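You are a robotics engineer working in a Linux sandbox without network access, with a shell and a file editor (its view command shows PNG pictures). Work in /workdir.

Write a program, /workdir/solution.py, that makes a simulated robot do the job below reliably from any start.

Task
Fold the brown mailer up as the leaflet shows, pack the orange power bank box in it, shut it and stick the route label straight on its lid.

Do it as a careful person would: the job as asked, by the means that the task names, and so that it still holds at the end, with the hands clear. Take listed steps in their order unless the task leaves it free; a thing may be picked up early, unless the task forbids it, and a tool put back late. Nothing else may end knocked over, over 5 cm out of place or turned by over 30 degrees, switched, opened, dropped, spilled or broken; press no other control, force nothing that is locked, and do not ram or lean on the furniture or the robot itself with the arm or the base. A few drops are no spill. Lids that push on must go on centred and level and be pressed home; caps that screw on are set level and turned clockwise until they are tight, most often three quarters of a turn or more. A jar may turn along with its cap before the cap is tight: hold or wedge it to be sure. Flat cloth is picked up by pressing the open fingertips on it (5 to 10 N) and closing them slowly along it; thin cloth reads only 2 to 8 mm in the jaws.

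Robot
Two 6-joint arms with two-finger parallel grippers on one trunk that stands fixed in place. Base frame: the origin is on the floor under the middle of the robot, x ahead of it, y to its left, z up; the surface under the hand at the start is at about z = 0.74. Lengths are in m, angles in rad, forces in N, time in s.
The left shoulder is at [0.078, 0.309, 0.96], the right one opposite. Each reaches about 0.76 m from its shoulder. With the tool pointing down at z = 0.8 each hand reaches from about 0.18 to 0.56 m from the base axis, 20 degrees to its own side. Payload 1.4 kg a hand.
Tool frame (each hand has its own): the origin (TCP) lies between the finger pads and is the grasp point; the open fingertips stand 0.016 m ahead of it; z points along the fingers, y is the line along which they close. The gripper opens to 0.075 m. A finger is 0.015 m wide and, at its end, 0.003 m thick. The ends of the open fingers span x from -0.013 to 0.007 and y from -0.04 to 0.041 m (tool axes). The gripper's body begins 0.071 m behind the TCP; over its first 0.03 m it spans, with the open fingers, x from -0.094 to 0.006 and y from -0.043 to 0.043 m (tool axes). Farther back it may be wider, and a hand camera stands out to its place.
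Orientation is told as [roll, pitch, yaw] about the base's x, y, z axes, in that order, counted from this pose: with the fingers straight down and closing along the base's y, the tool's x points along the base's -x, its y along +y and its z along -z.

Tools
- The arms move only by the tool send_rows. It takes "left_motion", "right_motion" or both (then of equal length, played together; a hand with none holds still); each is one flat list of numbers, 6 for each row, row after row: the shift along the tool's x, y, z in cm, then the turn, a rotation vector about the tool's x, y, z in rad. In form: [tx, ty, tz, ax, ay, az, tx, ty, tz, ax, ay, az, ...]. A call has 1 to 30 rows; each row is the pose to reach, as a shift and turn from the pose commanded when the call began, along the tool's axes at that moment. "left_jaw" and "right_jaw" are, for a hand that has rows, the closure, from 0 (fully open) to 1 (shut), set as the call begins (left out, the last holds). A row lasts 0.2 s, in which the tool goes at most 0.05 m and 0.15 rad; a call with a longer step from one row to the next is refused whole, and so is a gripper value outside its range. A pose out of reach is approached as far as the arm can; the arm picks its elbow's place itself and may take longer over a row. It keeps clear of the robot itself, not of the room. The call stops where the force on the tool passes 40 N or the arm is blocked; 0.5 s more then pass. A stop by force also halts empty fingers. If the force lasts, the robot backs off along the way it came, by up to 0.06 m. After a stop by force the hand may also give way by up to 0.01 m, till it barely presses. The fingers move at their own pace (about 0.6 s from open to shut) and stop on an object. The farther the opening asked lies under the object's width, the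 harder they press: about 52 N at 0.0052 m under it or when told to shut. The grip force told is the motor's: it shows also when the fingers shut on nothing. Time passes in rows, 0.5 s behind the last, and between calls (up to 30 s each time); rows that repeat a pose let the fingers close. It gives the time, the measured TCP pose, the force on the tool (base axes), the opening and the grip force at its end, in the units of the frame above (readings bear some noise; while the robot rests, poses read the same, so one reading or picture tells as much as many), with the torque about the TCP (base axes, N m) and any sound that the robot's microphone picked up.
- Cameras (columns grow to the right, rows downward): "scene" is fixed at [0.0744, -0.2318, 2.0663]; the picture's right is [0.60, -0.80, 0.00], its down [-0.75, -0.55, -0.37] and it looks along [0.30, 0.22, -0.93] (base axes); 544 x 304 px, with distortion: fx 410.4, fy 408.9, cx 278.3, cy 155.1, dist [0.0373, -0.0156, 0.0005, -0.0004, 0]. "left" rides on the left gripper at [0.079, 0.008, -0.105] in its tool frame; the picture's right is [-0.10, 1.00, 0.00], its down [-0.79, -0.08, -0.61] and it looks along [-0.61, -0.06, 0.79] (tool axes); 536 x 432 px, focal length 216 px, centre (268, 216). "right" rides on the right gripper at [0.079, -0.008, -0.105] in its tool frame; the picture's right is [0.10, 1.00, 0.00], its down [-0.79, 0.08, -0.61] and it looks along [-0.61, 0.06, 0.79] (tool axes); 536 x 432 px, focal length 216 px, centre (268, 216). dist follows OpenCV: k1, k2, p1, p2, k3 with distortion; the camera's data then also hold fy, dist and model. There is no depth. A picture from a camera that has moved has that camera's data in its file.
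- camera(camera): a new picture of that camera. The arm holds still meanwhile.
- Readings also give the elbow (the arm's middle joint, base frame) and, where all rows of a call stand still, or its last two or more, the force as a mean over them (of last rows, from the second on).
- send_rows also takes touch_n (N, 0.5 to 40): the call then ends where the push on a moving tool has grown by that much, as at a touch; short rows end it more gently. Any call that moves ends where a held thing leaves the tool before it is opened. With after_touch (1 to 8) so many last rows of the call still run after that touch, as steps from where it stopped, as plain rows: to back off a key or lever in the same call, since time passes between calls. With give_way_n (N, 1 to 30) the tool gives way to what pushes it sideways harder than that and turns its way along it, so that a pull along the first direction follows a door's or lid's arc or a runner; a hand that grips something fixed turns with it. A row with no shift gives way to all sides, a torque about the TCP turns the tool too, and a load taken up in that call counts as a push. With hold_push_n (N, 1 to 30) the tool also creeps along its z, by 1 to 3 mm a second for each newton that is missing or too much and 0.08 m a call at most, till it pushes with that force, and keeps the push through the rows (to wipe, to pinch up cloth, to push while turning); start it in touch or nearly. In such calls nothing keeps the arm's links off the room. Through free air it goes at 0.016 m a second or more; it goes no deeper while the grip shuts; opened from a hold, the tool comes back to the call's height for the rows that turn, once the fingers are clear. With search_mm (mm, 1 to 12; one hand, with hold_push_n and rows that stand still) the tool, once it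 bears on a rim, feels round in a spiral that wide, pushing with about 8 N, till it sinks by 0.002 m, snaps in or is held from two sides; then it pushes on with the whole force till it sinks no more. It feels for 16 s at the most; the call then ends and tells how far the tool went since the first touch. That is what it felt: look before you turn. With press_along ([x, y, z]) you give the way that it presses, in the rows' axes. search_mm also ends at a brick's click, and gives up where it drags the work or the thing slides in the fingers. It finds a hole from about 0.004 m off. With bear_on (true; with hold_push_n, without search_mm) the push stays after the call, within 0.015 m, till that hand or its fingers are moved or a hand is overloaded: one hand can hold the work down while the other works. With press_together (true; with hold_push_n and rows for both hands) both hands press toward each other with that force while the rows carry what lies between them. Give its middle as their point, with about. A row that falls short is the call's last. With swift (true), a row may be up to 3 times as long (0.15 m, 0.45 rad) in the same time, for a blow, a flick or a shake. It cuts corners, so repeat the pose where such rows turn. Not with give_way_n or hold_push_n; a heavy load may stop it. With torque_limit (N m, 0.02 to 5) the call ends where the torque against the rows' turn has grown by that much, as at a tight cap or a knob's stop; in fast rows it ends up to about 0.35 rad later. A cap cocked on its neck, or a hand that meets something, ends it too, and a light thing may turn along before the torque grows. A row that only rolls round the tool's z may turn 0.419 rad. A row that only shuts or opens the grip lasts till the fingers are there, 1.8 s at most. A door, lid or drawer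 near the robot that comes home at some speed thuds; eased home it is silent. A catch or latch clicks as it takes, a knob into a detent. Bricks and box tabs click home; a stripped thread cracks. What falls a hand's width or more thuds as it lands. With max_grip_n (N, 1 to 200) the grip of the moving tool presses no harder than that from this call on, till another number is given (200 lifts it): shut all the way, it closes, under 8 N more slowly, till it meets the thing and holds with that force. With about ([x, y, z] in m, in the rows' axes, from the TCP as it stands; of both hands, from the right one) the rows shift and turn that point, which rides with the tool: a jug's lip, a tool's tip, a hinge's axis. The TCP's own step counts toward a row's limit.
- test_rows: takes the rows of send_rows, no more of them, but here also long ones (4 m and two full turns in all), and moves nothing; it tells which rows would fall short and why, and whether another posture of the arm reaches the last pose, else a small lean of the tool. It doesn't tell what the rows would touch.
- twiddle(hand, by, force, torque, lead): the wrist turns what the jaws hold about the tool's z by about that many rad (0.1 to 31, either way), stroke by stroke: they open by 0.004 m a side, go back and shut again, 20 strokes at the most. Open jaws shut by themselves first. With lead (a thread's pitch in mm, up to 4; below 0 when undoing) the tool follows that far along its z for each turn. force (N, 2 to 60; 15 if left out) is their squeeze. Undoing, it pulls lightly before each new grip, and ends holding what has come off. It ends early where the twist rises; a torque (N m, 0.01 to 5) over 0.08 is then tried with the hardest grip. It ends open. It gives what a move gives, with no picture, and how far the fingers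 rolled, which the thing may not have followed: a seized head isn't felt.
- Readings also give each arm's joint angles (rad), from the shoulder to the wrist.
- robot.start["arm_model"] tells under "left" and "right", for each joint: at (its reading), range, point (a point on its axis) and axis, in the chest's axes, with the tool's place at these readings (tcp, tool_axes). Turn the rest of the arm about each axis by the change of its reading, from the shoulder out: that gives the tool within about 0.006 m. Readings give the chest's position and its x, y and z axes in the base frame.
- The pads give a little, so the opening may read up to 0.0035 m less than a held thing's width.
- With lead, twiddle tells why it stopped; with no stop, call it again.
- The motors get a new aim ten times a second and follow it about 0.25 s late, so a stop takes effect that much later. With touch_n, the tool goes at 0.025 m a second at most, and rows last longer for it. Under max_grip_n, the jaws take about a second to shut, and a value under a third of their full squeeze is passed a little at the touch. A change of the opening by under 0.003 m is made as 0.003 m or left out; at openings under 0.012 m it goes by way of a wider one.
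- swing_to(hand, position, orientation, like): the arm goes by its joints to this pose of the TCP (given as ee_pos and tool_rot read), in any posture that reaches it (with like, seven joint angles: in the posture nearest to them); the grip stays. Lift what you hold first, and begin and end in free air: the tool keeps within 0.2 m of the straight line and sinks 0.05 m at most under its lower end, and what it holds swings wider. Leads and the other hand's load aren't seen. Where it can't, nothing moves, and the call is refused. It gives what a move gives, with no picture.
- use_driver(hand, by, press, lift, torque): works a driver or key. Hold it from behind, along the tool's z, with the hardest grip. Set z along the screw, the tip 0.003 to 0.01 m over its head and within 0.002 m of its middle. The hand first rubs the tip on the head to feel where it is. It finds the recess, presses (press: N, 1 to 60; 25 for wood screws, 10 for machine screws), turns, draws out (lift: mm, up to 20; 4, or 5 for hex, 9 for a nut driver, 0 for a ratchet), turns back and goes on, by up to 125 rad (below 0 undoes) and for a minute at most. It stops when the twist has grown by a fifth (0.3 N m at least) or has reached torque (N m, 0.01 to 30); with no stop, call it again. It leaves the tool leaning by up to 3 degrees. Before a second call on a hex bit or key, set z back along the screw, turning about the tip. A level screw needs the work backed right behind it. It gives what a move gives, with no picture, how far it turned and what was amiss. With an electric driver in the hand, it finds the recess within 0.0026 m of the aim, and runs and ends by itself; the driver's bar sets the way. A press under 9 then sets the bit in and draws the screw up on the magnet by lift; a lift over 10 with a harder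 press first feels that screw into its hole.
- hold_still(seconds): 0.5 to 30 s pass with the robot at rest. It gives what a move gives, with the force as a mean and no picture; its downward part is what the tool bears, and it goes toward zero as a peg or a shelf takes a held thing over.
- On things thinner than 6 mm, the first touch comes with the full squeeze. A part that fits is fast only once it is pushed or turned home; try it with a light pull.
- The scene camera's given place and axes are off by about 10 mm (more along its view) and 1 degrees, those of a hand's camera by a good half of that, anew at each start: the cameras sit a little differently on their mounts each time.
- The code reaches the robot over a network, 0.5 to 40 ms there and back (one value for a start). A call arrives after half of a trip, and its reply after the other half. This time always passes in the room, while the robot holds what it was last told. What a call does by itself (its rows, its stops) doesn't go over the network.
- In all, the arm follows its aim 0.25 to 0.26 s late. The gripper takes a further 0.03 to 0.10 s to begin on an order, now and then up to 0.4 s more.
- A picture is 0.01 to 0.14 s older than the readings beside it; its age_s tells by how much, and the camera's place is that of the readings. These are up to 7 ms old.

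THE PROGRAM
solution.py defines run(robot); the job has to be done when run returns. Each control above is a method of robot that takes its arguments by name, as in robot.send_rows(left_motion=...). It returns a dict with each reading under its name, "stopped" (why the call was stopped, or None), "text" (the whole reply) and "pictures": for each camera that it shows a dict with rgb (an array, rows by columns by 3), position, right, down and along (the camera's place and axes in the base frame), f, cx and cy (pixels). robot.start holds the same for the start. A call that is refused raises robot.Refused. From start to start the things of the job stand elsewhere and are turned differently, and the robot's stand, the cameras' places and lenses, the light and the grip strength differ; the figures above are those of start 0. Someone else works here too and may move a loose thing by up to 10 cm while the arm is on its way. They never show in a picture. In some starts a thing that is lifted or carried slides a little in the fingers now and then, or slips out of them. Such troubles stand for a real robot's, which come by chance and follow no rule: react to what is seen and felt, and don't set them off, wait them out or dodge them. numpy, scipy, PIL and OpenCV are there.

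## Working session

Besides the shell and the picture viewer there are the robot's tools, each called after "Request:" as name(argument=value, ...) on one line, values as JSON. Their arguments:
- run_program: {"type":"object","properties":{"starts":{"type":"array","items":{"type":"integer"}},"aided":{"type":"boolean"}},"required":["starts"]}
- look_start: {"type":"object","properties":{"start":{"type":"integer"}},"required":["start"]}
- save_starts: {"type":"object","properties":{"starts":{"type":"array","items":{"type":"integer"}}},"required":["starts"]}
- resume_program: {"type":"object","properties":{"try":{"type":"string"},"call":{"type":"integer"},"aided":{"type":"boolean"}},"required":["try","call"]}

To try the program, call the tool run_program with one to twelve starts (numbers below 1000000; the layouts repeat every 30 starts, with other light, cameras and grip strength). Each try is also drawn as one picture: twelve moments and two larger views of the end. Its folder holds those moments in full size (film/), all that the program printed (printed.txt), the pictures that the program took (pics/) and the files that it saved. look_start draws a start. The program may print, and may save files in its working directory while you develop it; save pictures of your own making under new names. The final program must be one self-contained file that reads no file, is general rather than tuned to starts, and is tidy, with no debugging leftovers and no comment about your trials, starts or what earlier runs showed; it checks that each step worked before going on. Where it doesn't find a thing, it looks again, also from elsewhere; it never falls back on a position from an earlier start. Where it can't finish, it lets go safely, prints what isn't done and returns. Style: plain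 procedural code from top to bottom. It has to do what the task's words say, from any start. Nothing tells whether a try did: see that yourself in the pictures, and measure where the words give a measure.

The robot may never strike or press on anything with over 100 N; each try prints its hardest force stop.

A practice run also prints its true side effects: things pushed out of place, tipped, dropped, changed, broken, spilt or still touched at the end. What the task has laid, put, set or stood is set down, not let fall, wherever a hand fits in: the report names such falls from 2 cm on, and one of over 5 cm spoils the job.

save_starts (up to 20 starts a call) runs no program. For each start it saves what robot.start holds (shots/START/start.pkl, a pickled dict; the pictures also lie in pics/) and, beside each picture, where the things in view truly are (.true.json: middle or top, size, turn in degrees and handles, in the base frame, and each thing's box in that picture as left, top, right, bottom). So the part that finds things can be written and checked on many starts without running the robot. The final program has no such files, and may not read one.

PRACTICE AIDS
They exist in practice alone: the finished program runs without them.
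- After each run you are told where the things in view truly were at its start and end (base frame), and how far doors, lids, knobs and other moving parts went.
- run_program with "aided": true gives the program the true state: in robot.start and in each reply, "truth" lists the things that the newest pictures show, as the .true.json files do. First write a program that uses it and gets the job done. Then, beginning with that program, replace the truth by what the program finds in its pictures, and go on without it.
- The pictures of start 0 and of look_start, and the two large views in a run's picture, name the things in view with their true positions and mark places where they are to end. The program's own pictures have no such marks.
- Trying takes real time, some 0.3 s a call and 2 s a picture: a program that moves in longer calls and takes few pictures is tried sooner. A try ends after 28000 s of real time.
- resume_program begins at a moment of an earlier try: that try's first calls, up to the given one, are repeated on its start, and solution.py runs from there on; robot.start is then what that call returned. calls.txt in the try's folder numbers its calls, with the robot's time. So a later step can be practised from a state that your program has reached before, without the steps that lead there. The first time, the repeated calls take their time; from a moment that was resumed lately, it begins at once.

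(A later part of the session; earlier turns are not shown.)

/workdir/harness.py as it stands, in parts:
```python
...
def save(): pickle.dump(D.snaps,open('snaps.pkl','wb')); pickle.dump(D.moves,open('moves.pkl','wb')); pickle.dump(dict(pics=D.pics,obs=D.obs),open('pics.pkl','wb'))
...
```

Request:
run_program(starts=[335,333,336,340,343,345,346,350,352,357])

```text
start 335: the program ran to its end; ended at 1085 s after 638 calls; force stops 0; side effects: none; picture: runs/123_start335/film.png
truly, at the start (base frame, m): brown mailer middle [0.264, -0.049, 0.741], turned -88.0 degrees; orange power bank box middle [0.305, 0.244, 0.755], turned -157.0 degrees; brown mailer inside top [0.268, -0.049, 0.743], turned -88.0 degrees; route label middle [0.375, -0.413, 0.815], turned -69.0 degrees; brown mailer left outer wall middle [0.26, 0.069, 0.741], turned to -0.0 degrees (shut 90.0, open 0.0); brown mailer left wall top middle [0.259, 0.102, 0.741], turned to -0.0 degrees (shut 90.0, open 0.0); brown mailer left front ear middle [0.181, 0.056, 0.741], turned to -0.0 degrees (shut 90.0, open 0.0); brown mailer left back ear middle [0.34, 0.061, 0.741], turned to 0.0 degrees (shut 90.0, open 0.0); brown mailer front wall middle [0.183, -0.052, 0.741], turned to 0.0 degrees (shut 90.0, open 0.0); brown mailer back wall middle [0.345, -0.047, 0.741], turned to -0.0 degrees (shut 90.0, open 0.0); brown mailer left inner wall middle [0.258, 0.134, 0.741], turned to -0.0 degrees (shut 90.0, open 0.0); brown mailer left lid wing middle [0.421, 0.054, 0.741], turned to 0.0 degrees (shut 90.0, open 0.0); brown mailer right outer wall middle [0.268, -0.167, 0.741], turned to -0.0 degrees (shut 90.0, open 0.0); brown mailer right wall top middle [0.269, -0.2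, 0.741], turned to -0.0 degrees (shut 90.0, open 0.0); brown mailer lid middle [0.424, -0.044, 0.741], turned to -0.0 degrees (shut 90.0, open 0.0); brown mailer right back ear middle [0.347, -0.154, 0.741], turned to 0.0 degrees (shut 90.0, open 0.0)
truly, at the end (base frame, m): route label middle [0.433, 0.145, 0.8], turned -73.0 degrees; label feeder middle [0.417, -0.397, 0.777], turned -68.0 degrees; brown mailer left wall top middle [0.4, 0.244, 0.801], turned to 84.4 degrees (shut 90.0, open 0.0); brown mailer left inner wall middle [0.401, 0.241, 0.772], turned to 94.8 degrees (shut 90.0, open 0.0)
truly, parts that move: brown mailer left outer wall turns from 90 (shut) to 0 (open) degrees: -0 at the start, -0 to 90.4 on the way, 89.6 at the end; brown mailer left wall top turns from 90 (shut) to 0 (open) degrees: -0 at the start, -0 to 99.4 on the way, 84.4 at the end; brown mailer left front ear turns from 90 (shut) to 0 (open) degrees: -0 at the start, -9.7 to 163.3 on the way, 89.4 at the end; brown mailer left back ear turns from 90 (shut) to 0 (open) degrees: 0 at the start, -78.9 to 155.6 on the way, 89.5 at the end; brown mailer front wall turns from 90 (shut) to 0 (open) degrees: 0 at the start, 0 to 141.1 on the way, 89.2 at the end; brown mailer back wall turns from 90 (shut) to 0 (open) degrees: -0 at the start, -0.1 to 161.8 on the way, 91.2 at the end; brown mailer left inner wall turns from 90 (shut) to 0 (open) degrees: -0 at the start, -0 to 108.6 on the way, 94.8 at the end; brown mailer left lid wing turns from 90 (shut) to 0 (open) degrees: 0 at the start, 0 to 164.1 on the way, 97 at the end
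The label lies 3 mm and 2 degrees off its place.
Done.

start 333: the program ran to its end; ended at 981 s after 580 calls; force stops 0; side effects: none; picture: runs/123_start333/film.png
truly, at the start (base frame, m): brown mailer middle [0.381, 0.08, 0.741], turned -75.0 degrees; orange power bank box middle [0.553, 0.372, 0.755], turned 137.0 degrees; brown mailer inside top [0.385, 0.081, 0.743], turned -75.0 degrees; route label middle [0.445, -0.258, 0.815], turned -114.0 degrees; brown mailer left outer wall middle [0.351, 0.194, 0.741], turned to -0.0 degrees (shut 90.0, open 0.0); brown mailer left wall top middle [0.343, 0.226, 0.741], turned to -0.0 degrees (shut 90.0, open 0.0); brown mailer left inner wall middle [0.334, 0.257, 0.741], turned to -0.0 degrees (shut 90.0, open 0.0); brown mailer left front ear middle [0.277, 0.164, 0.741], turned to -0.0 degrees (shut 90.0, open 0.0); brown mailer left back ear middle [0.431, 0.205, 0.741], turned to 0.0 degrees (shut 90.0, open 0.0); brown mailer front wall middle [0.303, 0.06, 0.741], turned to 0.0 degrees (shut 90.0, open 0.0); brown mailer back wall middle [0.46, 0.101, 0.741], turned to -0.0 degrees (shut 90.0, open 0.0); brown mailer left lid wing middle [0.511, 0.217, 0.741], turned to 0.0 degrees (shut 90.0, open 0.0); brown mailer lid middle [0.536, 0.122, 0.741], turned to -0.0 degrees (shut 90.0, open 0.0); label feeder middle [0.487, -0.276, 0.777], turned -114.0 degrees; brown mailer right outer wall middle [0.412, -0.034, 0.741], turned to -0.0 degrees (shut 90.0, open 0.0); brown mailer right front ear middle [0.332, -0.044, 0.741], turned to -0.0 degrees (shut 90.0, open 0.0)
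truly, at the end (base frame, m): route label middle [0.434, 0.107, 0.8], turned -81.0 degrees; brown mailer left wall top middle [0.416, 0.214, 0.801], turned to 83.5 degrees (shut 90.0, open 0.0); brown mailer left outer wall middle [0.415, 0.218, 0.771], turned to 89.6 degrees (shut 90.0, open 0.0); label feeder middle [0.487, -0.276, 0.777], turned -114.0 degrees; brown mailer left inner wall middle [0.417, 0.211, 0.773], turned to 95.8 degrees (shut 90.0, open 0.0); brown mailer left lid wing middle [0.419, 0.203, 0.777], turned to 98.7 degrees (shut 90.0, open 0.0)
truly, parts that move: brown mailer left outer wall turns from 90 (shut) to 0 (open) degrees: -0 at the start, -0 to 90.4 on the way, 89.6 at the end; brown mailer left wall top turns from 90 (shut) to 0 (open) degrees: -0 at the start, -0 to 99.4 on the way, 83.5 at the end; brown mailer left inner wall turns from 90 (shut) to 0 (open) degrees: -0 at the start, -0 to 109.8 on the way, 95.8 at the end; brown mailer left front ear turns from 90 (shut) to 0 (open) degrees: -0 at the start, -7.4 to 156.4 on the way, 89.4 at the end; brown mailer left back ear turns from 90 (shut) to 0 (open) degrees: 0 at the start, -78.3 to 157.9 on the way, 89.5 at the end; brown mailer front wall turns from 90 (shut) to 0 (open) degrees: 0 at the start, 0 to 140.1 on the way, 89.2 at the end; brown mailer back wall turns from 90 (shut) to 0 (open) degrees: -0 at the start, -0.4 to 161.1 on the way, 91.2 at the end; brown mailer left lid wing turns from 90 (shut) to 0 (open) degrees: 0 at the start, 0 to 166.5 on the way, 98.7 at the end
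The label lies 4 mm and 0 degrees off its place.
Done.

start 336: the program ran to its end; ended at 1004 s after 569 calls; force stops 0; side effects: none; picture: runs/123_start336/film.png
truly, at the start (base frame, m): brown mailer middle [0.453, -0.021, 0.741], turned -33.0 degrees; orange power bank box middle [0.399, 0.316, 0.755], turned -50.0 degrees; brown mailer inside top [0.455, -0.017, 0.743], turned -33.0 degrees; route label middle [0.505, -0.451, 0.815], turned -62.0 degrees; label feeder middle [0.546, -0.43, 0.777], turned -62.0 degrees; brown mailer left lid wing middle [0.457, 0.168, 0.741], turned to 0.0 degrees (shut 90.0, open 0.0); brown mailer left back ear middle [0.406, 0.104, 0.741], turned to 0.0 degrees (shut 90.0, open 0.0); brown mailer left inner wall middle [0.299, 0.079, 0.741], turned to -0.0 degrees (shut 90.0, open 0.0); brown mailer left wall top middle [0.326, 0.061, 0.741], turned to -0.0 degrees (shut 90.0, open 0.0)
truly, at the end (base frame, m): route label middle [0.435, 0.104, 0.8], turned -83.0 degrees; brown mailer left wall top middle [0.423, 0.21, 0.801], turned to 82.3 degrees (shut 90.0, open 0.0); brown mailer left outer wall middle [0.422, 0.214, 0.771], turned to 89.6 degrees (shut 90.0, open 0.0); label feeder middle [0.546, -0.43, 0.777], turned -62.0 degrees; brown mailer left inner wall middle [0.423, 0.207, 0.773], turned to 96.9 degrees (shut 90.0, open 0.0); brown mailer left lid wing middle [0.425, 0.2, 0.777], turned to 97.5 degrees (shut 90.0, open 0.0)
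truly, parts that move: brown mailer left lid wing turns from 90 (shut) to 0 (open) degrees: 0 at the start, 0 to 165.5 on the way, 97.5 at the end; brown mailer left back ear turns from 90 (shut) to 0 (open) degrees: 0 at the start, -74.4 to 154.6 on the way, 89.5 at the end; brown mailer left inner wall turns from 90 (shut) to 0 (open) degrees: -0 at the start, -0 to 109.3 on the way, 96.9 at the end; brown mailer left wall top turns from 90 (shut) to 0 (open) degrees: -0 at the start, -0 to 99.3 on the way, 82.3 at the end; brown mailer tuck flap turns from 90 (shut) to 0 (open) degrees: -0 at the start, -5.2 to 115.9 on the way, 88.1 at the end; brown mailer lid turns from 90 (shut) to 0 (open) degrees: -0 at the start, -48.4 to 91.4 on the way, 91.4 at the end; brown mailer back wall turns from 90 (shut) to 0 (open) degrees: -0 at the start, -0.4 to 159.9 on the way, 91.2 at the end; brown mailer left outer wall turns from 90 (shut) to 0 (open) degrees: -0 at the start, -0 to 90.4 on the way, 89.6 at the end
The label lies 2 mm and 0 degrees off its place.
Done.

start 340: the program ran to its end; ended at 1099 s after 644 calls; force stops 1, the hardest at 40 N; side effects: none; picture: runs/123_start340/film.png
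truly, at the start (base frame, m): brown mailer middle [0.482, 0.03, 0.741], turned -65.0 degrees; orange power bank box middle [0.493, 0.362, 0.755], turned -67.0 degrees; brown mailer inside top [0.485, 0.032, 0.743], turned -65.0 degrees; route label middle [0.625, -0.289, 0.815], turned -60.0 degrees; brown mailer left inner wall middle [0.406, 0.196, 0.741], turned to -0.0 degrees (shut 90.0, open 0.0); brown mailer left wall top middle [0.419, 0.167, 0.741], turned to -0.0 degrees (shut 90.0, open 0.0)
truly, at the end (base frame, m): route label middle [0.424, 0.104, 0.8], turned -82.0 degrees; brown mailer left wall top middle [0.409, 0.212, 0.801], turned to 81.1 degrees (shut 90.0, open 0.0); brown mailer left outer wall middle [0.408, 0.215, 0.771], turned to 89.6 degrees (shut 90.0, open 0.0); brown mailer left inner wall middle [0.409, 0.208, 0.773], turned to 98.1 degrees (shut 90.0, open 0.0); brown mailer left lid wing middle [0.412, 0.201, 0.777], turned to 98.6 degrees (shut 90.0, open 0.0)
truly, parts that move: brown mailer left inner wall turns from 90 (shut) to 0 (open) degrees: -0 at the start, -0 to 109.8 on the way, 98.1 at the end; brown mailer left wall top turns from 90 (shut) to 0 (open) degrees: -0 at the start, -0 to 99.2 on the way, 81.1 at the end; brown mailer left back ear turns from 90 (shut) to 0 (open) degrees: 0 at the start, -78.9 to 157.2 on the way, 89.5 at the end; brown mailer left outer wall turns from 90 (shut) to 0 (open) degrees: -0 at the start, -0 to 90.5 on the way, 89.6 at the end; brown mailer left lid wing turns from 90 (shut) to 0 (open) degrees: 0 at the start, 0 to 167.3 on the way, 98.6 at the end; brown mailer left front ear turns from 90 (shut) to 0 (open) degrees: -0 at the start, -7.7 to 164.1 on the way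, 89.5 at the end; brown mailer back wall turns from 90 (shut) to 0 (open) degrees: -0 at the start, -0.8 to 161.9 on the way, 91.2 at the end; brown mailer lid turns from 90 (shut) to 0 (open) degrees: -0 at the start, -45.6 to 91.4 on the way, 91.4 at the end
carry_by_front went wrong: stopped in row 1 (right hand): the force on the tool passed its limit at 40 N (the readings are from after the stop); the commanded pose is now the measured one
The label lies 5 mm and 1 degrees off its place.
Done.

start 343: the program ran to its end; ended at 1040 s after 589 calls; force stops 0; side effects: none; picture: runs/123_start343/film.png
truly, at the start (base frame, m): brown mailer middle [0.493, -0.025, 0.741], turned -123.0 degrees; orange power bank box middle [0.423, 0.179, 0.755], turned 1.0 degrees; brown mailer inside top [0.496, -0.027, 0.743], turned -123.0 degrees; route label middle [0.41, -0.364, 0.815], turned -126.0 degrees; brown mailer right inner wall middle [0.393, -0.178, 0.741], turned to -0.0 degrees (shut 90.0, open 0.0); brown mailer right wall top middle [0.411, -0.151, 0.741], turned to -0.0 degrees (shut 90.0, open 0.0); brown mailer right outer wall middle [0.429, -0.124, 0.741], turned to -0.0 degrees (shut 90.0, open 0.0); brown mailer right front ear middle [0.368, -0.071, 0.741], turned to -0.0 degrees (shut 90.0, open 0.0); brown mailer right back ear middle [0.501, -0.158, 0.741], turned to 0.0 degrees (shut 90.0, open 0.0); label feeder middle [0.447, -0.391, 0.777], turned -126.0 degrees; brown mailer front wall middle [0.425, 0.019, 0.741], turned to 0.0 degrees (shut 90.0, open 0.0); brown mailer right lid wing middle [0.574, -0.195, 0.741], turned to 0.0 degrees (shut 90.0, open 0.0); brown mailer back wall middle [0.561, -0.069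, 0.741], turned to -0.0 degrees (shut 90.0, open 0.0); brown mailer lid middle [0.628, -0.112, 0.741], turned to -0.0 degrees (shut 90.0, open 0.0); brown mailer left front ear middle [0.485, 0.109, 0.741], turned to -0.0 degrees (shut 90.0, open 0.0); brown mailer left outer wall middle [0.557, 0.074, 0.741], turned to -0.0 degrees (shut 90.0, open 0.0)
truly, at the end (base frame, m): route label middle [0.433, 0.104, 0.8], turned -84.0 degrees; label feeder middle [0.447, -0.391, 0.777], turned -126.0 degrees; brown mailer left wall top middle [0.419, 0.212, 0.801], turned to 83.5 degrees (shut 90.0, open 0.0); brown mailer left front ear middle [0.39, 0.209, 0.77], turned to 89.4 degrees (shut 90.0, open 0.0)
truly, parts that move: brown mailer right inner wall turns from 90 (shut) to 0 (open) degrees: -0 at the start, -0 to 110.1 on the way, 98.5 at the end; brown mailer right wall top turns from 90 (shut) to 0 (open) degrees: -0 at the start, -0 to 99 on the way, 80.7 at the end; brown mailer right outer wall turns from 90 (shut) to 0 (open) degrees: -0 at the start, -0 to 90.6 on the way, 89.6 at the end; brown mailer right front ear turns from 90 (shut) to 0 (open) degrees: -0 at the start, -7 to 158.9 on the way, 89.5 at the end; brown mailer right back ear turns from 90 (shut) to 0 (open) degrees: 0 at the start, -77.8 to 162.1 on the way, 89.5 at the end; brown mailer front wall turns from 90 (shut) to 0 (open) degrees: 0 at the start, 0 to 139.9 on the way, 89.2 at the end; brown mailer right lid wing turns from 90 (shut) to 0 (open) degrees: 0 at the start, 0 to 161.2 on the way, 95.4 at the end; brown mailer back wall turns from 90 (shut) to 0 (open) degrees: -0 at the start, -0.8 to 160.9 on the way, 91.2 at the end
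The label lies 5 mm and 2 degrees off its place.
Done.

start 345: the program ran to its end; ended at 1868 s after 1249 calls; force stops 1, the hardest at 40 N; side effects: none; picture: runs/123_start345/film.png
truly, at the start (base frame, m): brown mailer middle [0.533, 0.051, 0.741], turned 101.0 degrees; orange power bank box middle [0.46, 0.42, 0.755], turned -104.0 degrees; brown mailer inside top [0.529, 0.05, 0.743], turned 101.0 degrees; route label middle [0.678, -0.298, 0.815], turned -93.0 degrees; brown mailer right inner wall middle [0.498, 0.23, 0.741], turned to -0.0 degrees (shut 90.0, open 0.0); brown mailer left lid wing middle [0.395, -0.077, 0.741], turned to 0.0 degrees (shut 90.0, open 0.0); brown mailer right wall top middle [0.504, 0.199, 0.741], turned to -0.0 degrees (shut 90.0, open 0.0)
truly, at the end (base frame, m): route label middle [0.678, -0.298, 0.815], turned -93.0 degrees
truly, parts that move: brown mailer right inner wall turns from 90 (shut) to 0 (open) degrees: -0 at the start, -0.1 to 109.9 on the way, 97.5 at the end; brown mailer left lid wing turns from 90 (shut) to 0 (open) degrees: 0 at the start, 0 to 165.5 on the way, 94.8 at the end; brown mailer right wall top turns from 90 (shut) to 0 (open) degrees: -0 at the start, -0 to 99.5 on the way, 81.7 at the end; brown mailer right back ear turns from 90 (shut) to 0 (open) degrees: 0 at the start, -74.8 to 171.2 on the way, 89.5 at the end; brown mailer right outer wall turns from 90 (shut) to 0 (open) degrees: -0 at the start, -0 to 90.4 on the way, 89.6 at the end; brown mailer right lid wing turns from 90 (shut) to 0 (open) degrees: 0 at the start, -0.5 to 159.8 on the way, 93.4 at the end; brown mailer right front ear turns from 90 (shut) to 0 (open) degrees: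 -0 at the start, -7.6 to 157.3 on the way, 89.5 at the end; brown mailer back wall turns from 90 (shut) to 0 (open) degrees: -0 at the start, -0.4 to 160 on the way, 91.3 at the end
carry_by_front went wrong: the left hand got no proper grip
carry_by_front went wrong: stopped in row 1 (left hand): the force on the tool passed its limit at 40 N (the readings are from after the stop); the commanded pose is now the measured one
carry_by_front went wrong: the left hand has no free way
shut_lid went wrong: the lid and its flap have not followed
shut_lid went wrong: the lid has not stayed shut
shut_lid went wrong: the lid has not stayed shut
shut_lid went wrong: the lid has not stayed shut
open_lid went wrong: there is no room for the hand
shut_lid went wrong: the lid and its flap have not followed
shut_lid went wrong: the lid has not stayed shut
shut_lid went wrong: the lid and its flap have not followed
shut_lid went wrong: the lid has not stayed shut
open_lid went wrong: there is no room for the hand
shut_lid went wrong: the lid and its flap have not followed
shut_lid went wrong: the lid and its flap have not followed
shut_lid went wrong: the lid and its flap have not followed
shut_lid went wrong: the lid has not stayed shut
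open_lid went wrong: there is no room for the hand
shut_lid went wrong: the lid has not stayed shut
open_lid went wrong: there is no room for the hand
Not done: the mailer is not packed and shut

start 346: the program ran to its end; ended at 1066 s after 620 calls; force stops 0; side effects: none; picture: runs/123_start346/film.png
truly, at the start (base frame, m): brown mailer middle [0.477, -0.06, 0.741], turned -95.0 degrees; orange power bank box middle [0.436, 0.331, 0.755], turned -4.0 degrees; brown mailer inside top [0.481, -0.061, 0.743], turned -95.0 degrees; route label middle [0.352, -0.405, 0.815], turned -101.0 degrees; brown mailer right front ear middle [0.388, -0.16, 0.741], turned to -0.0 degrees (shut 90.0, open 0.0); brown mailer right wall top middle [0.463, -0.21, 0.741], turned to -0.0 degrees (shut 90.0, open 0.0); brown mailer right inner wall middle [0.46, -0.242, 0.741], turned to -0.0 degrees (shut 90.0, open 0.0); brown mailer right outer wall middle [0.466, -0.178, 0.741], turned to -0.0 degrees (shut 90.0, open 0.0); brown mailer front wall middle [0.396, -0.053, 0.741], turned to 0.0 degrees (shut 90.0, open 0.0); label feeder middle [0.397, -0.413, 0.777], turned -101.0 degrees; brown mailer right back ear middle [0.546, -0.174, 0.741], turned to 0.0 degrees (shut 90.0, open 0.0); brown mailer back wall middle [0.558, -0.067, 0.741], turned to -0.0 degrees (shut 90.0, open 0.0); brown mailer left front ear middle [0.407, 0.054, 0.741], turned to -0.0 degrees (shut 90.0, open 0.0); brown mailer right lid wing middle [0.628, -0.173, 0.741], turned to 0.0 degrees (shut 90.0, open 0.0); brown mailer left outer wall middle [0.487, 0.057, 0.741], turned to -0.0 degrees (shut 90.0, open 0.0); brown mailer lid middle [0.637, -0.075, 0.741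], turned to -0.0 degrees (shut 90.0, open 0.0)
truly, at the end (base frame, m): route label middle [0.437, 0.111, 0.8], turned -83.0 degrees; label feeder middle [0.397, -0.413, 0.777], turned -101.0 degrees; brown mailer left wall top middle [0.42, 0.216, 0.801], turned to 82.7 degrees (shut 90.0, open 0.0); brown mailer left outer wall middle [0.42, 0.219, 0.771], turned to 89.6 degrees (shut 90.0, open 0.0); brown mailer left inner wall middle [0.421, 0.212, 0.773], turned to 96.6 degrees (shut 90.0, open 0.0); brown mailer left lid wing middle [0.423, 0.204, 0.777], turned to 99.7 degrees (shut 90.0, open 0.0)
truly, parts that move: brown mailer right front ear turns from 90 (shut) to 0 (open) degrees: -0 at the start, -7 to 162.6 on the way, 89.5 at the end; brown mailer right wall top turns from 90 (shut) to 0 (open) degrees: -0 at the start, -0 to 99.4 on the way, 79.8 at the end; brown mailer right inner wall turns from 90 (shut) to 0 (open) degrees: -0 at the start, -0 to 109.4 on the way, 99.3 at the end; brown mailer right outer wall turns from 90 (shut) to 0 (open) degrees: -0 at the start, -0 to 90.4 on the way, 89.6 at the end; brown mailer front wall turns from 90 (shut) to 0 (open) degrees: 0 at the start, 0 to 139.9 on the way, 89.2 at the end; brown mailer right back ear turns from 90 (shut) to 0 (open) degrees: 0 at the start, -74.6 to 157.7 on the way, 89.5 at the end; brown mailer back wall turns from 90 (shut) to 0 (open) degrees: -0 at the start, -0.4 to 159.9 on the way, 91.2 at the end; brown mailer left front ear turns from 90 (shut) to 0 (open) degrees: -0 at the start, -7 to 157.8 on the way, 89.4 at the end
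The label lies 3 mm and 3 degrees off its place.
Done.

start 350: the program ran to its end; ended at 1057 s after 623 calls; force stops 0; side effects: none; picture: runs/123_start350/film.png
truly, at the start (base frame, m): brown mailer middle [0.437, 0.27, 0.741], turned 131.0 degrees; orange power bank box middle [0.548, 0.511, 0.755], turned 50.0 degrees; brown mailer inside top [0.434, 0.267, 0.743], turned 131.0 degrees; route label middle [0.513, -0.206, 0.815], turned -59.0 degrees; brown mailer right inner wall middle [0.316, 0.407, 0.741], turned to -0.0 degrees (shut 90.0, open 0.0); brown mailer right wall top middle [0.337, 0.383, 0.741], turned to -0.0 degrees (shut 90.0, open 0.0); label feeder middle [0.552, -0.182, 0.777], turned -59.0 degrees; brown mailer right outer wall middle [0.359, 0.358, 0.741], turned to -0.0 degrees (shut 90.0, open 0.0); brown mailer right back ear middle [0.306, 0.297, 0.741], turned to 0.0 degrees (shut 90.0, open 0.0); brown mailer right front ear middle [0.426, 0.403, 0.741], turned to -0.0 degrees (shut 90.0, open 0.0); brown mailer right lid wing middle [0.251, 0.237, 0.741], turned to 0.0 degrees (shut 90.0, open 0.0); brown mailer back wall middle [0.376, 0.216, 0.741], turned to -0.0 degrees (shut 90.0, open 0.0)
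truly, at the end (base frame, m): route label middle [0.46, 0.106, 0.8], turned -83.0 degrees; brown mailer left wall top middle [0.445, 0.212, 0.801], turned to 82.1 degrees (shut 90.0, open 0.0); brown mailer left outer wall middle [0.445, 0.216, 0.771], turned to 89.6 degrees (shut 90.0, open 0.0); brown mailer left inner wall middle [0.446, 0.209, 0.773], turned to 97.1 degrees (shut 90.0, open 0.0); brown mailer left lid wing middle [0.447, 0.204, 0.777], turned to 90.9 degrees (shut 90.0, open 0.0)
truly, parts that move: brown mailer right inner wall turns from 90 (shut) to 0 (open) degrees: -0 at the start, -0 to 111.4 on the way, 98 at the end; brown mailer right wall top turns from 90 (shut) to 0 (open) degrees: -0 at the start, -0.1 to 99.1 on the way, 81.2 at the end; brown mailer right outer wall turns from 90 (shut) to 0 (open) degrees: -0 at the start, -0 to 90.6 on the way, 89.6 at the end; brown mailer right back ear turns from 90 (shut) to 0 (open) degrees: 0 at the start, -77.5 to 164 on the way, 89.5 at the end; brown mailer right front ear turns from 90 (shut) to 0 (open) degrees: -0 at the start, -8.6 to 160.8 on the way, 89.4 at the end; brown mailer right lid wing turns from 90 (shut) to 0 (open) degrees: 0 at the start, 0 to 163.7 on the way, 94.5 at the end; brown mailer back wall turns from 90 (shut) to 0 (open) degrees: -0 at the start, -2.8 to 160.8 on the way, 91.2 at the end; brown mailer front wall turns from 90 (shut) to 0 (open) degrees: 0 at the start, 0 to 140.6 on the way, 89.2 at the end
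The label lies 3 mm and 0 degrees off its place.
Done.

start 352: the program ran to its end; ended at 1005 s after 592 calls; force stops 0; side effects: none; picture: runs/123_start352/film.png
truly, at the start (base frame, m): brown mailer middle [0.358, -0.009, 0.741], turned -56.0 degrees; orange power bank box middle [0.404, 0.321, 0.755], turned 10.0 degrees; brown mailer inside top [0.361, -0.006, 0.743], turned -56.0 degrees; route label middle [0.483, -0.342, 0.815], turned -88.0 degrees; brown mailer left wall top middle [0.274, 0.117, 0.741], turned to -0.0 degrees (shut 90.0, open 0.0); brown mailer left outer wall middle [0.293, 0.09, 0.741], turned to -0.0 degrees (shut 90.0, open 0.0); brown mailer left inner wall middle [0.257, 0.144, 0.741], turned to -0.0 degrees (shut 90.0, open 0.0); brown mailer left back ear middle [0.365, 0.125, 0.741], turned to 0.0 degrees (shut 90.0, open 0.0); brown mailer left front ear middle [0.232, 0.037, 0.741], turned to -0.0 degrees (shut 90.0, open 0.0); brown mailer left lid wing middle [0.437, 0.162, 0.741], turned to 0.0 degrees (shut 90.0, open 0.0); brown mailer back wall middle [0.426, 0.036, 0.741], turned to -0.0 degrees (shut 90.0, open 0.0); brown mailer front wall middle [0.291, -0.053, 0.741], turned to 0.0 degrees (shut 90.0, open 0.0); brown mailer lid middle [0.492, 0.08, 0.741], turned to -0.0 degrees (shut 90.0, open 0.0); brown mailer tuck flap middle [0.555, 0.122, 0.741], turned to -0.0 degrees (shut 90.0, open 0.0); brown mailer right back ear middle [0.484, -0.054, 0.741], turned to 0.0 degrees (shut 90.0, open 0.0); brown mailer right outer wall middle [0.423, -0.107, 0.741], turned to -0.0 degrees (shut 90.0, open 0.0)
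truly, at the end (base frame, m): route label middle [0.43, 0.113, 0.8], turned -84.0 degrees; brown mailer left wall top middle [0.419, 0.22, 0.801], turned to 80.7 degrees (shut 90.0, open 0.0); brown mailer left front ear middle [0.39, 0.215, 0.77], turned to 89.4 degrees (shut 90.0, open 0.0); brown mailer left outer wall middle [0.419, 0.223, 0.771], turned to 89.6 degrees (shut 90.0, open 0.0); brown mailer left inner wall middle [0.42, 0.216, 0.773], turned to 98.5 degrees (shut 90.0, open 0.0); brown mailer left lid wing middle [0.422, 0.208, 0.777], turned to 99.2 degrees (shut 90.0, open 0.0); label feeder middle [0.529, -0.34, 0.777], turned -88.0 degrees
truly, parts that move: brown mailer left wall top turns from 90 (shut) to 0 (open) degrees: -0 at the start, -0 to 99.5 on the way, 80.7 at the end; brown mailer left outer wall turns from 90 (shut) to 0 (open) degrees: -0 at the start, -0 to 90.4 on the way, 89.6 at the end; brown mailer left inner wall turns from 90 (shut) to 0 (open) degrees: -0 at the start, -0 to 109.9 on the way, 98.5 at the end; brown mailer left back ear turns from 90 (shut) to 0 (open) degrees: 0 at the start, -78.8 to 155.5 on the way, 89.5 at the end; brown mailer left front ear turns from 90 (shut) to 0 (open) degrees: -0 at the start, -9 to 161.6 on the way, 89.4 at the end; brown mailer left lid wing turns from 90 (shut) to 0 (open) degrees: 0 at the start, 0 to 167.5 on the way, 99.2 at the end; brown mailer back wall turns from 90 (shut) to 0 (open) degrees: -0 at the start, -0.2 to 161.2 on the way, 91.3 at the end; brown mailer front wall turns from 90 (shut) to 0 (open) degrees: 0 at the start, 0 to 140.8 on the way, 89.1 at the end
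park_bank went wrong: the left hand is held up on its way
The label lies 2 mm and 0 degrees off its place.
Done.

start 357: the program ran to its end; ended at 1031 s after 596 calls; force stops 0; side effects: none; picture: runs/123_start357/film.png
truly, at the start (base frame, m): brown mailer middle [0.426, 0.0, 0.741], turned 72.0 degrees; orange power bank box middle [0.462, 0.384, 0.755], turned -85.0 degrees; brown mailer inside top [0.422, 0.002, 0.743], turned 72.0 degrees; route label middle [0.364, -0.382, 0.815], turned -121.0 degrees; brown mailer right back ear middle [0.384, 0.127, 0.741], turned to 0.0 degrees (shut 90.0, open 0.0); label feeder middle [0.403, -0.406, 0.777], turned -121.0 degrees; brown mailer right lid wing middle [0.304, 0.144, 0.741], turned to 0.0 degrees (shut 90.0, open 0.0); brown mailer right wall top middle [0.473, 0.144, 0.741], turned to -0.0 degrees (shut 90.0, open 0.0); brown mailer right inner wall middle [0.483, 0.174, 0.741], turned to -0.0 degrees (shut 90.0, open 0.0); brown mailer right outer wall middle [0.462, 0.113, 0.741], turned to -0.0 degrees (shut 90.0, open 0.0); brown mailer lid middle [0.273, 0.051, 0.741], turned to -0.0 degrees (shut 90.0, open 0.0); brown mailer back wall middle [0.348, 0.026, 0.741], turned to -0.0 degrees (shut 90.0, open 0.0); brown mailer tuck flap middle [0.201, 0.074, 0.741], turned to -0.0 degrees (shut 90.0, open 0.0); brown mailer right front ear middle [0.535, 0.078, 0.741], turned to -0.0 degrees (shut 90.0, open 0.0); brown mailer front wall middle [0.502, -0.025, 0.741], turned to 0.0 degrees (shut 90.0, open 0.0); brown mailer left lid wing middle [0.242, -0.043, 0.741], turned to 0.0 degrees (shut 90.0, open 0.0)
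truly, at the end (base frame, m): route label middle [0.427, 0.037, 0.8], turned -93.0 degrees; label feeder middle [0.403, -0.406, 0.777], turned -121.0 degrees
truly, parts that move: brown mailer right back ear turns from 90 (shut) to 0 (open) degrees: 0 at the start, -78.9 to 163 on the way, 89.5 at the end; brown mailer right lid wing turns from 90 (shut) to 0 (open) degrees: 0 at the start, 0 to 164 on the way, 96.8 at the end; brown mailer right wall top turns from 90 (shut) to 0 (open) degrees: -0 at the start, -0 to 99.5 on the way, 80.6 at the end; brown mailer right inner wall turns from 90 (shut) to 0 (open) degrees: -0 at the start, -0 to 110 on the way, 98.6 at the end; brown mailer right outer wall turns from 90 (shut) to 0 (open) degrees: -0 at the start, -0 to 90.4 on the way, 89.6 at the end; brown mailer lid turns from 90 (shut) to 0 (open) degrees: -0 at the start, -45 to 91.4 on the way, 91.4 at the end; brown mailer back wall turns from 90 (shut) to 0 (open) degrees: -0 at the start, -0.2 to 161.8 on the way, 91.2 at the end; brown mailer tuck flap turns from 90 (shut) to 0 (open) degrees: -0 at the start, -5.1 to 113.4 on the way, 88.1 at the end
The label lies 5 mm and 0 degrees off its place.
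Done.
```

```bash
cd /workdir && cp solution.py tmp/solution_123.py && rm -rf tmp/src_123 && cp -r src tmp/src_123 && python - <<E
from PIL import Image, ImageDraw
ss=[335,333,336,340,343,345,346,350,352,357]
im=Image.open('runs/123_start335/film.png'); print(im.size)
W,H=640,400
for k,part in enumerate((ss[:6],ss[6:])):
    sheet=Image.new('RGB',(W*2,H*((len(part)+1)//2)))
    for i,s in enumerate(part):
        c=Image.open(f'runs/123_start{s}/film.png').crop((0,600,640,1000))
        ImageDraw.Draw(c).text((5,30),str(s),fill=(255,0,0))
        sheet.paste(c,((i%2)*W,(i//2)*H))
    sheet.save(f'tmp/ends{k}.png')
E
```

```text
(1280, 1000)
```

View /workdir/tmp/ends0.png

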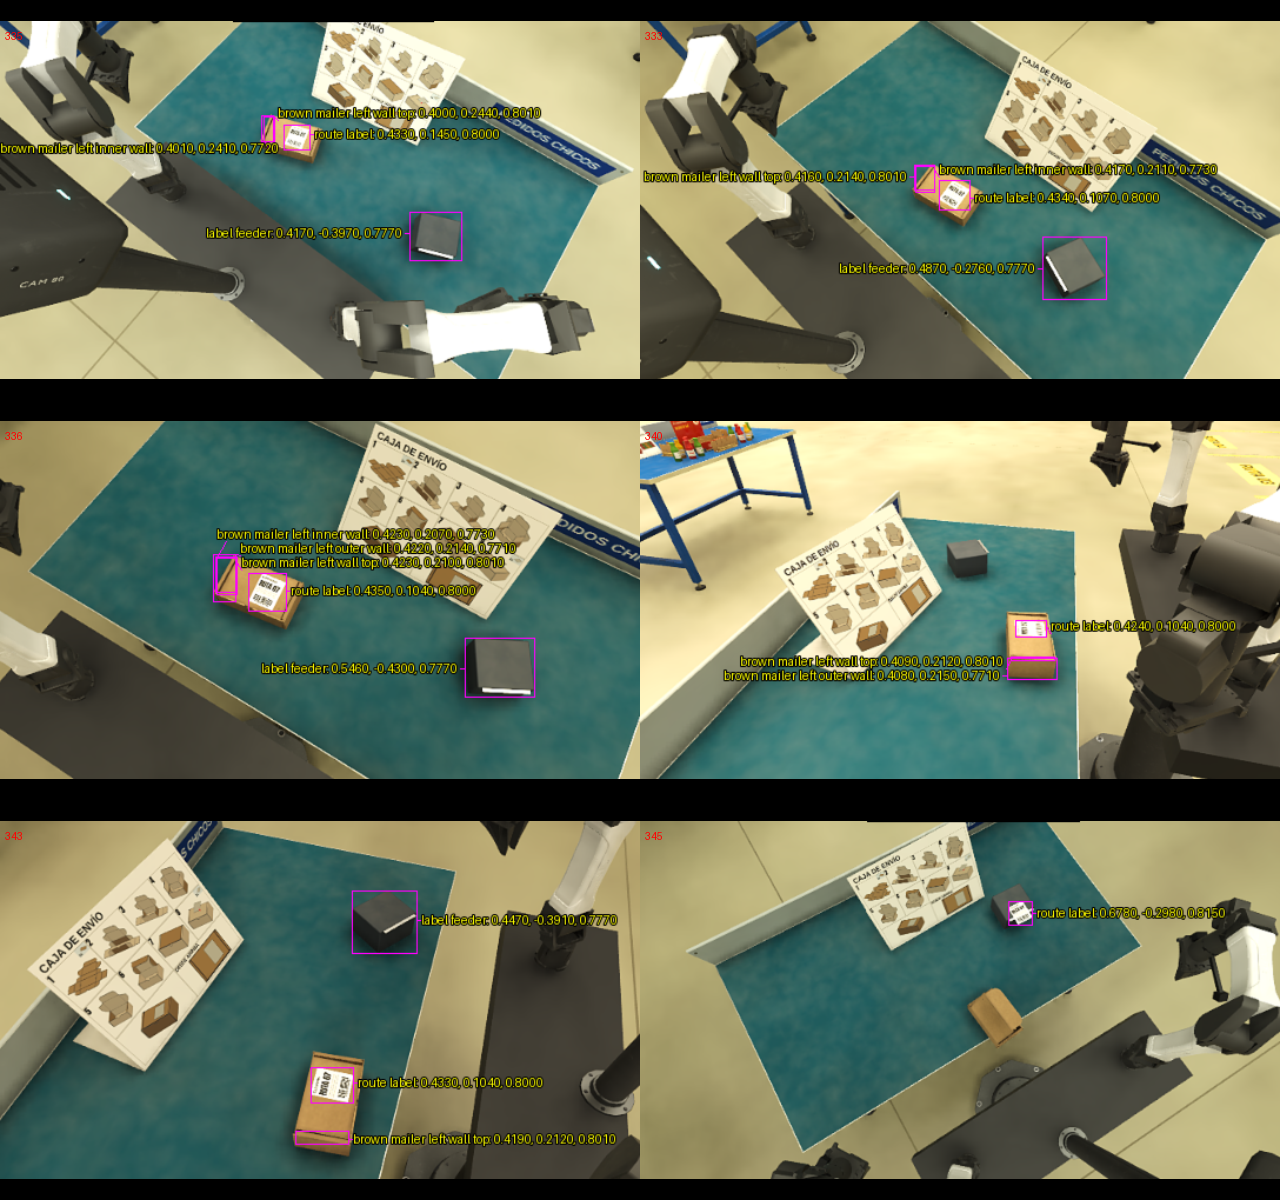

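View /workdir/tmp/ends1.png

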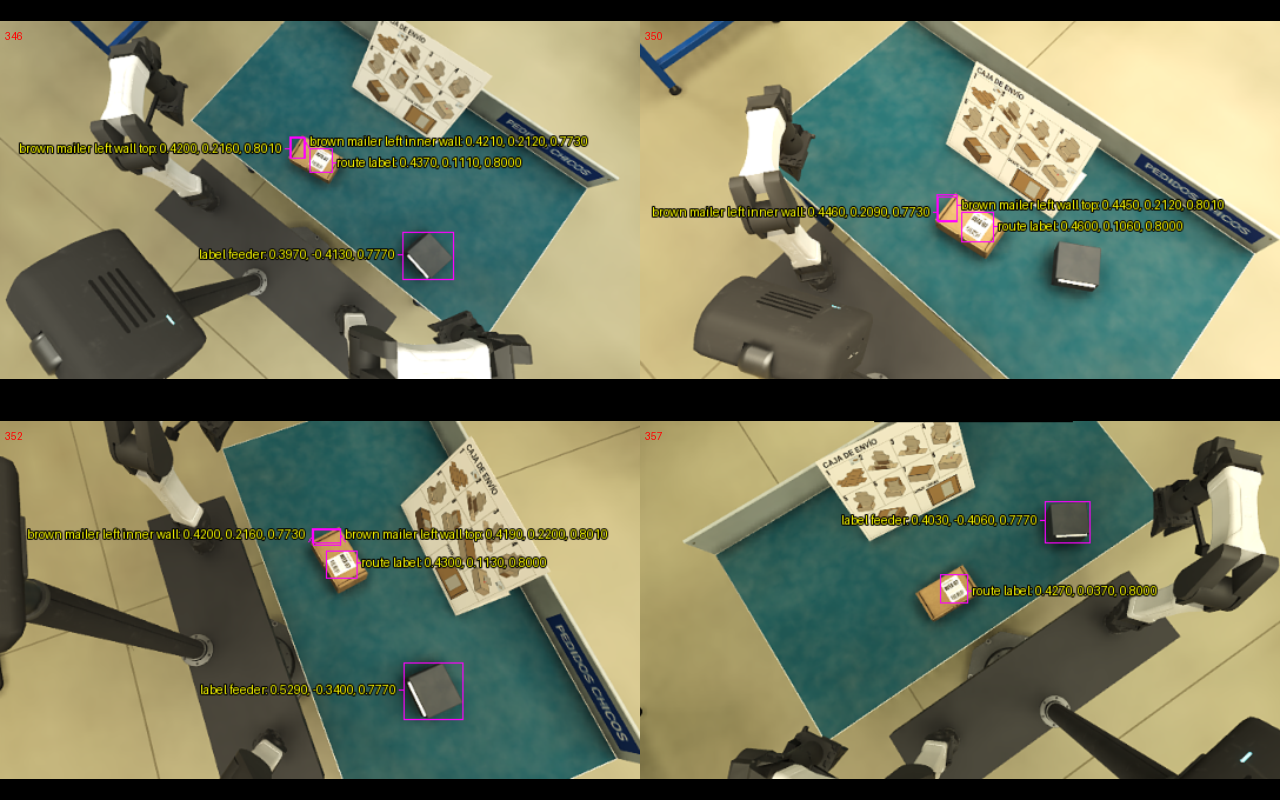

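View /workdir/runs/123_start345/film.png

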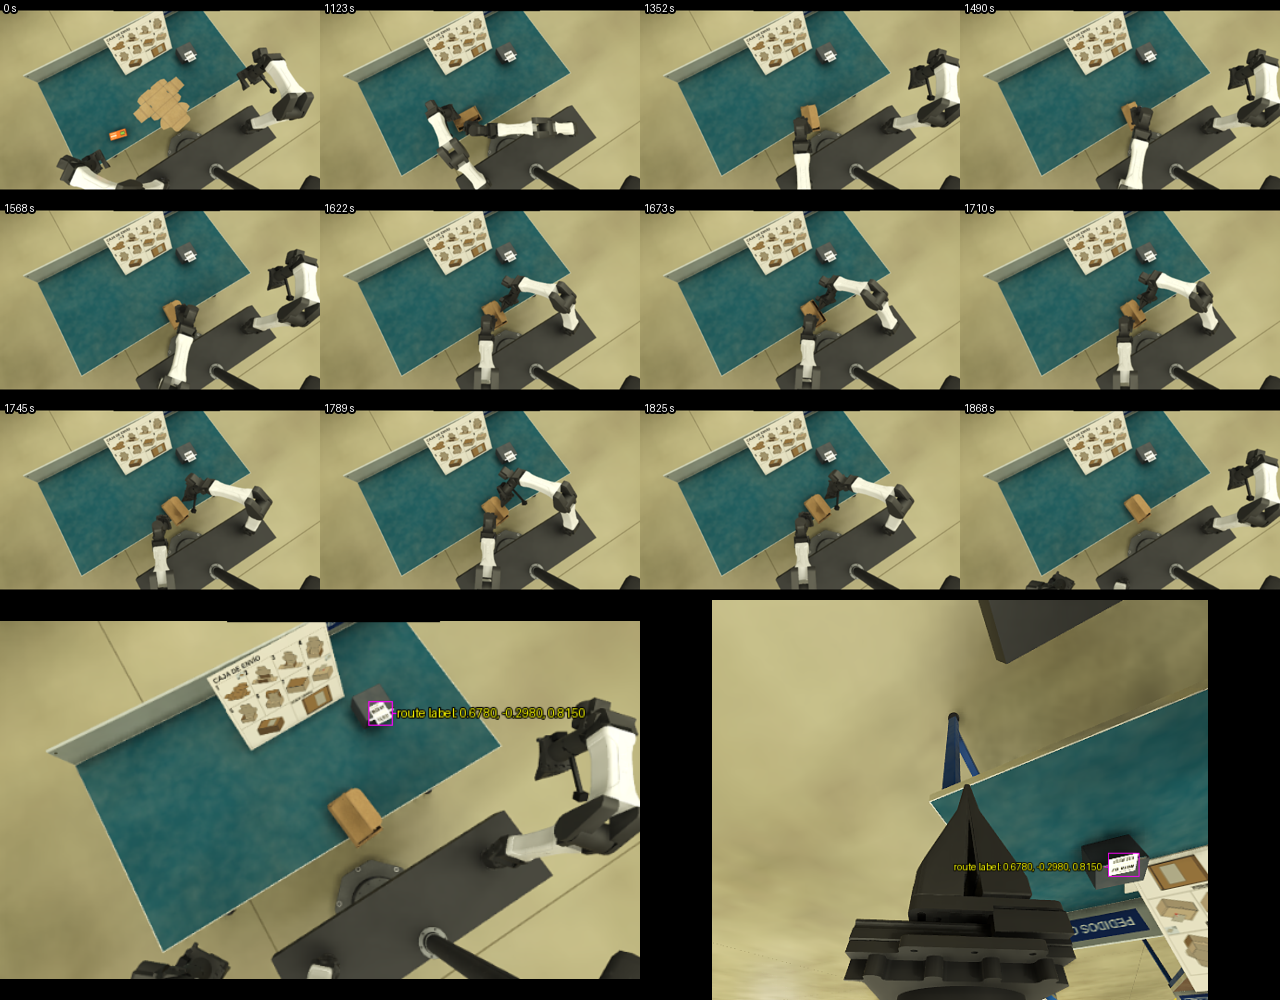

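```bash
cd /workdir && cmp solution.py tmp/solution_123.py && echo same; grep -nE '^(import|from) ' solution.py; echo ---; grep -nE "\bopen\(|imwrite|imread|pickle|np\.(load|save)|truth|TODO|debug|start [0-9]+|\btrial" solution.py; echo ---; grep -n "print(" solution.py
```

```text
same
5:import collections
6:import functools
7:import itertools
8:import re
9:from types import SimpleNamespace
11:import cv2
12:import numpy as np
13:from scipy.ndimage import map_coordinates
14:from scipy.optimize import least_squares
15:from scipy.sparse import csr_matrix
16:from scipy.sparse.csgraph import dijkstra
17:from scipy.spatial.transform import Rotation
---
1786:    for trial in range(32):
1795:        if most > max(13 - 1.2 * trial, 9):
1798:        box = boxes[(cost + (trial > 10) * apart(best) / 3).argmin()]
---
1636:                print(f'{action.__name__} went wrong: {reason}')
1650:        print(f'{step.__name__} went wrong: {reason}')
1664:        print(reason)
3006:            print('Measuring up went wrong:', reason)
3040:    print('The label lies %.0f mm and %.0f degrees off its place.' % S.label_off)
3059:        print('Done.')
3061:        print('Not done:', reason)
```

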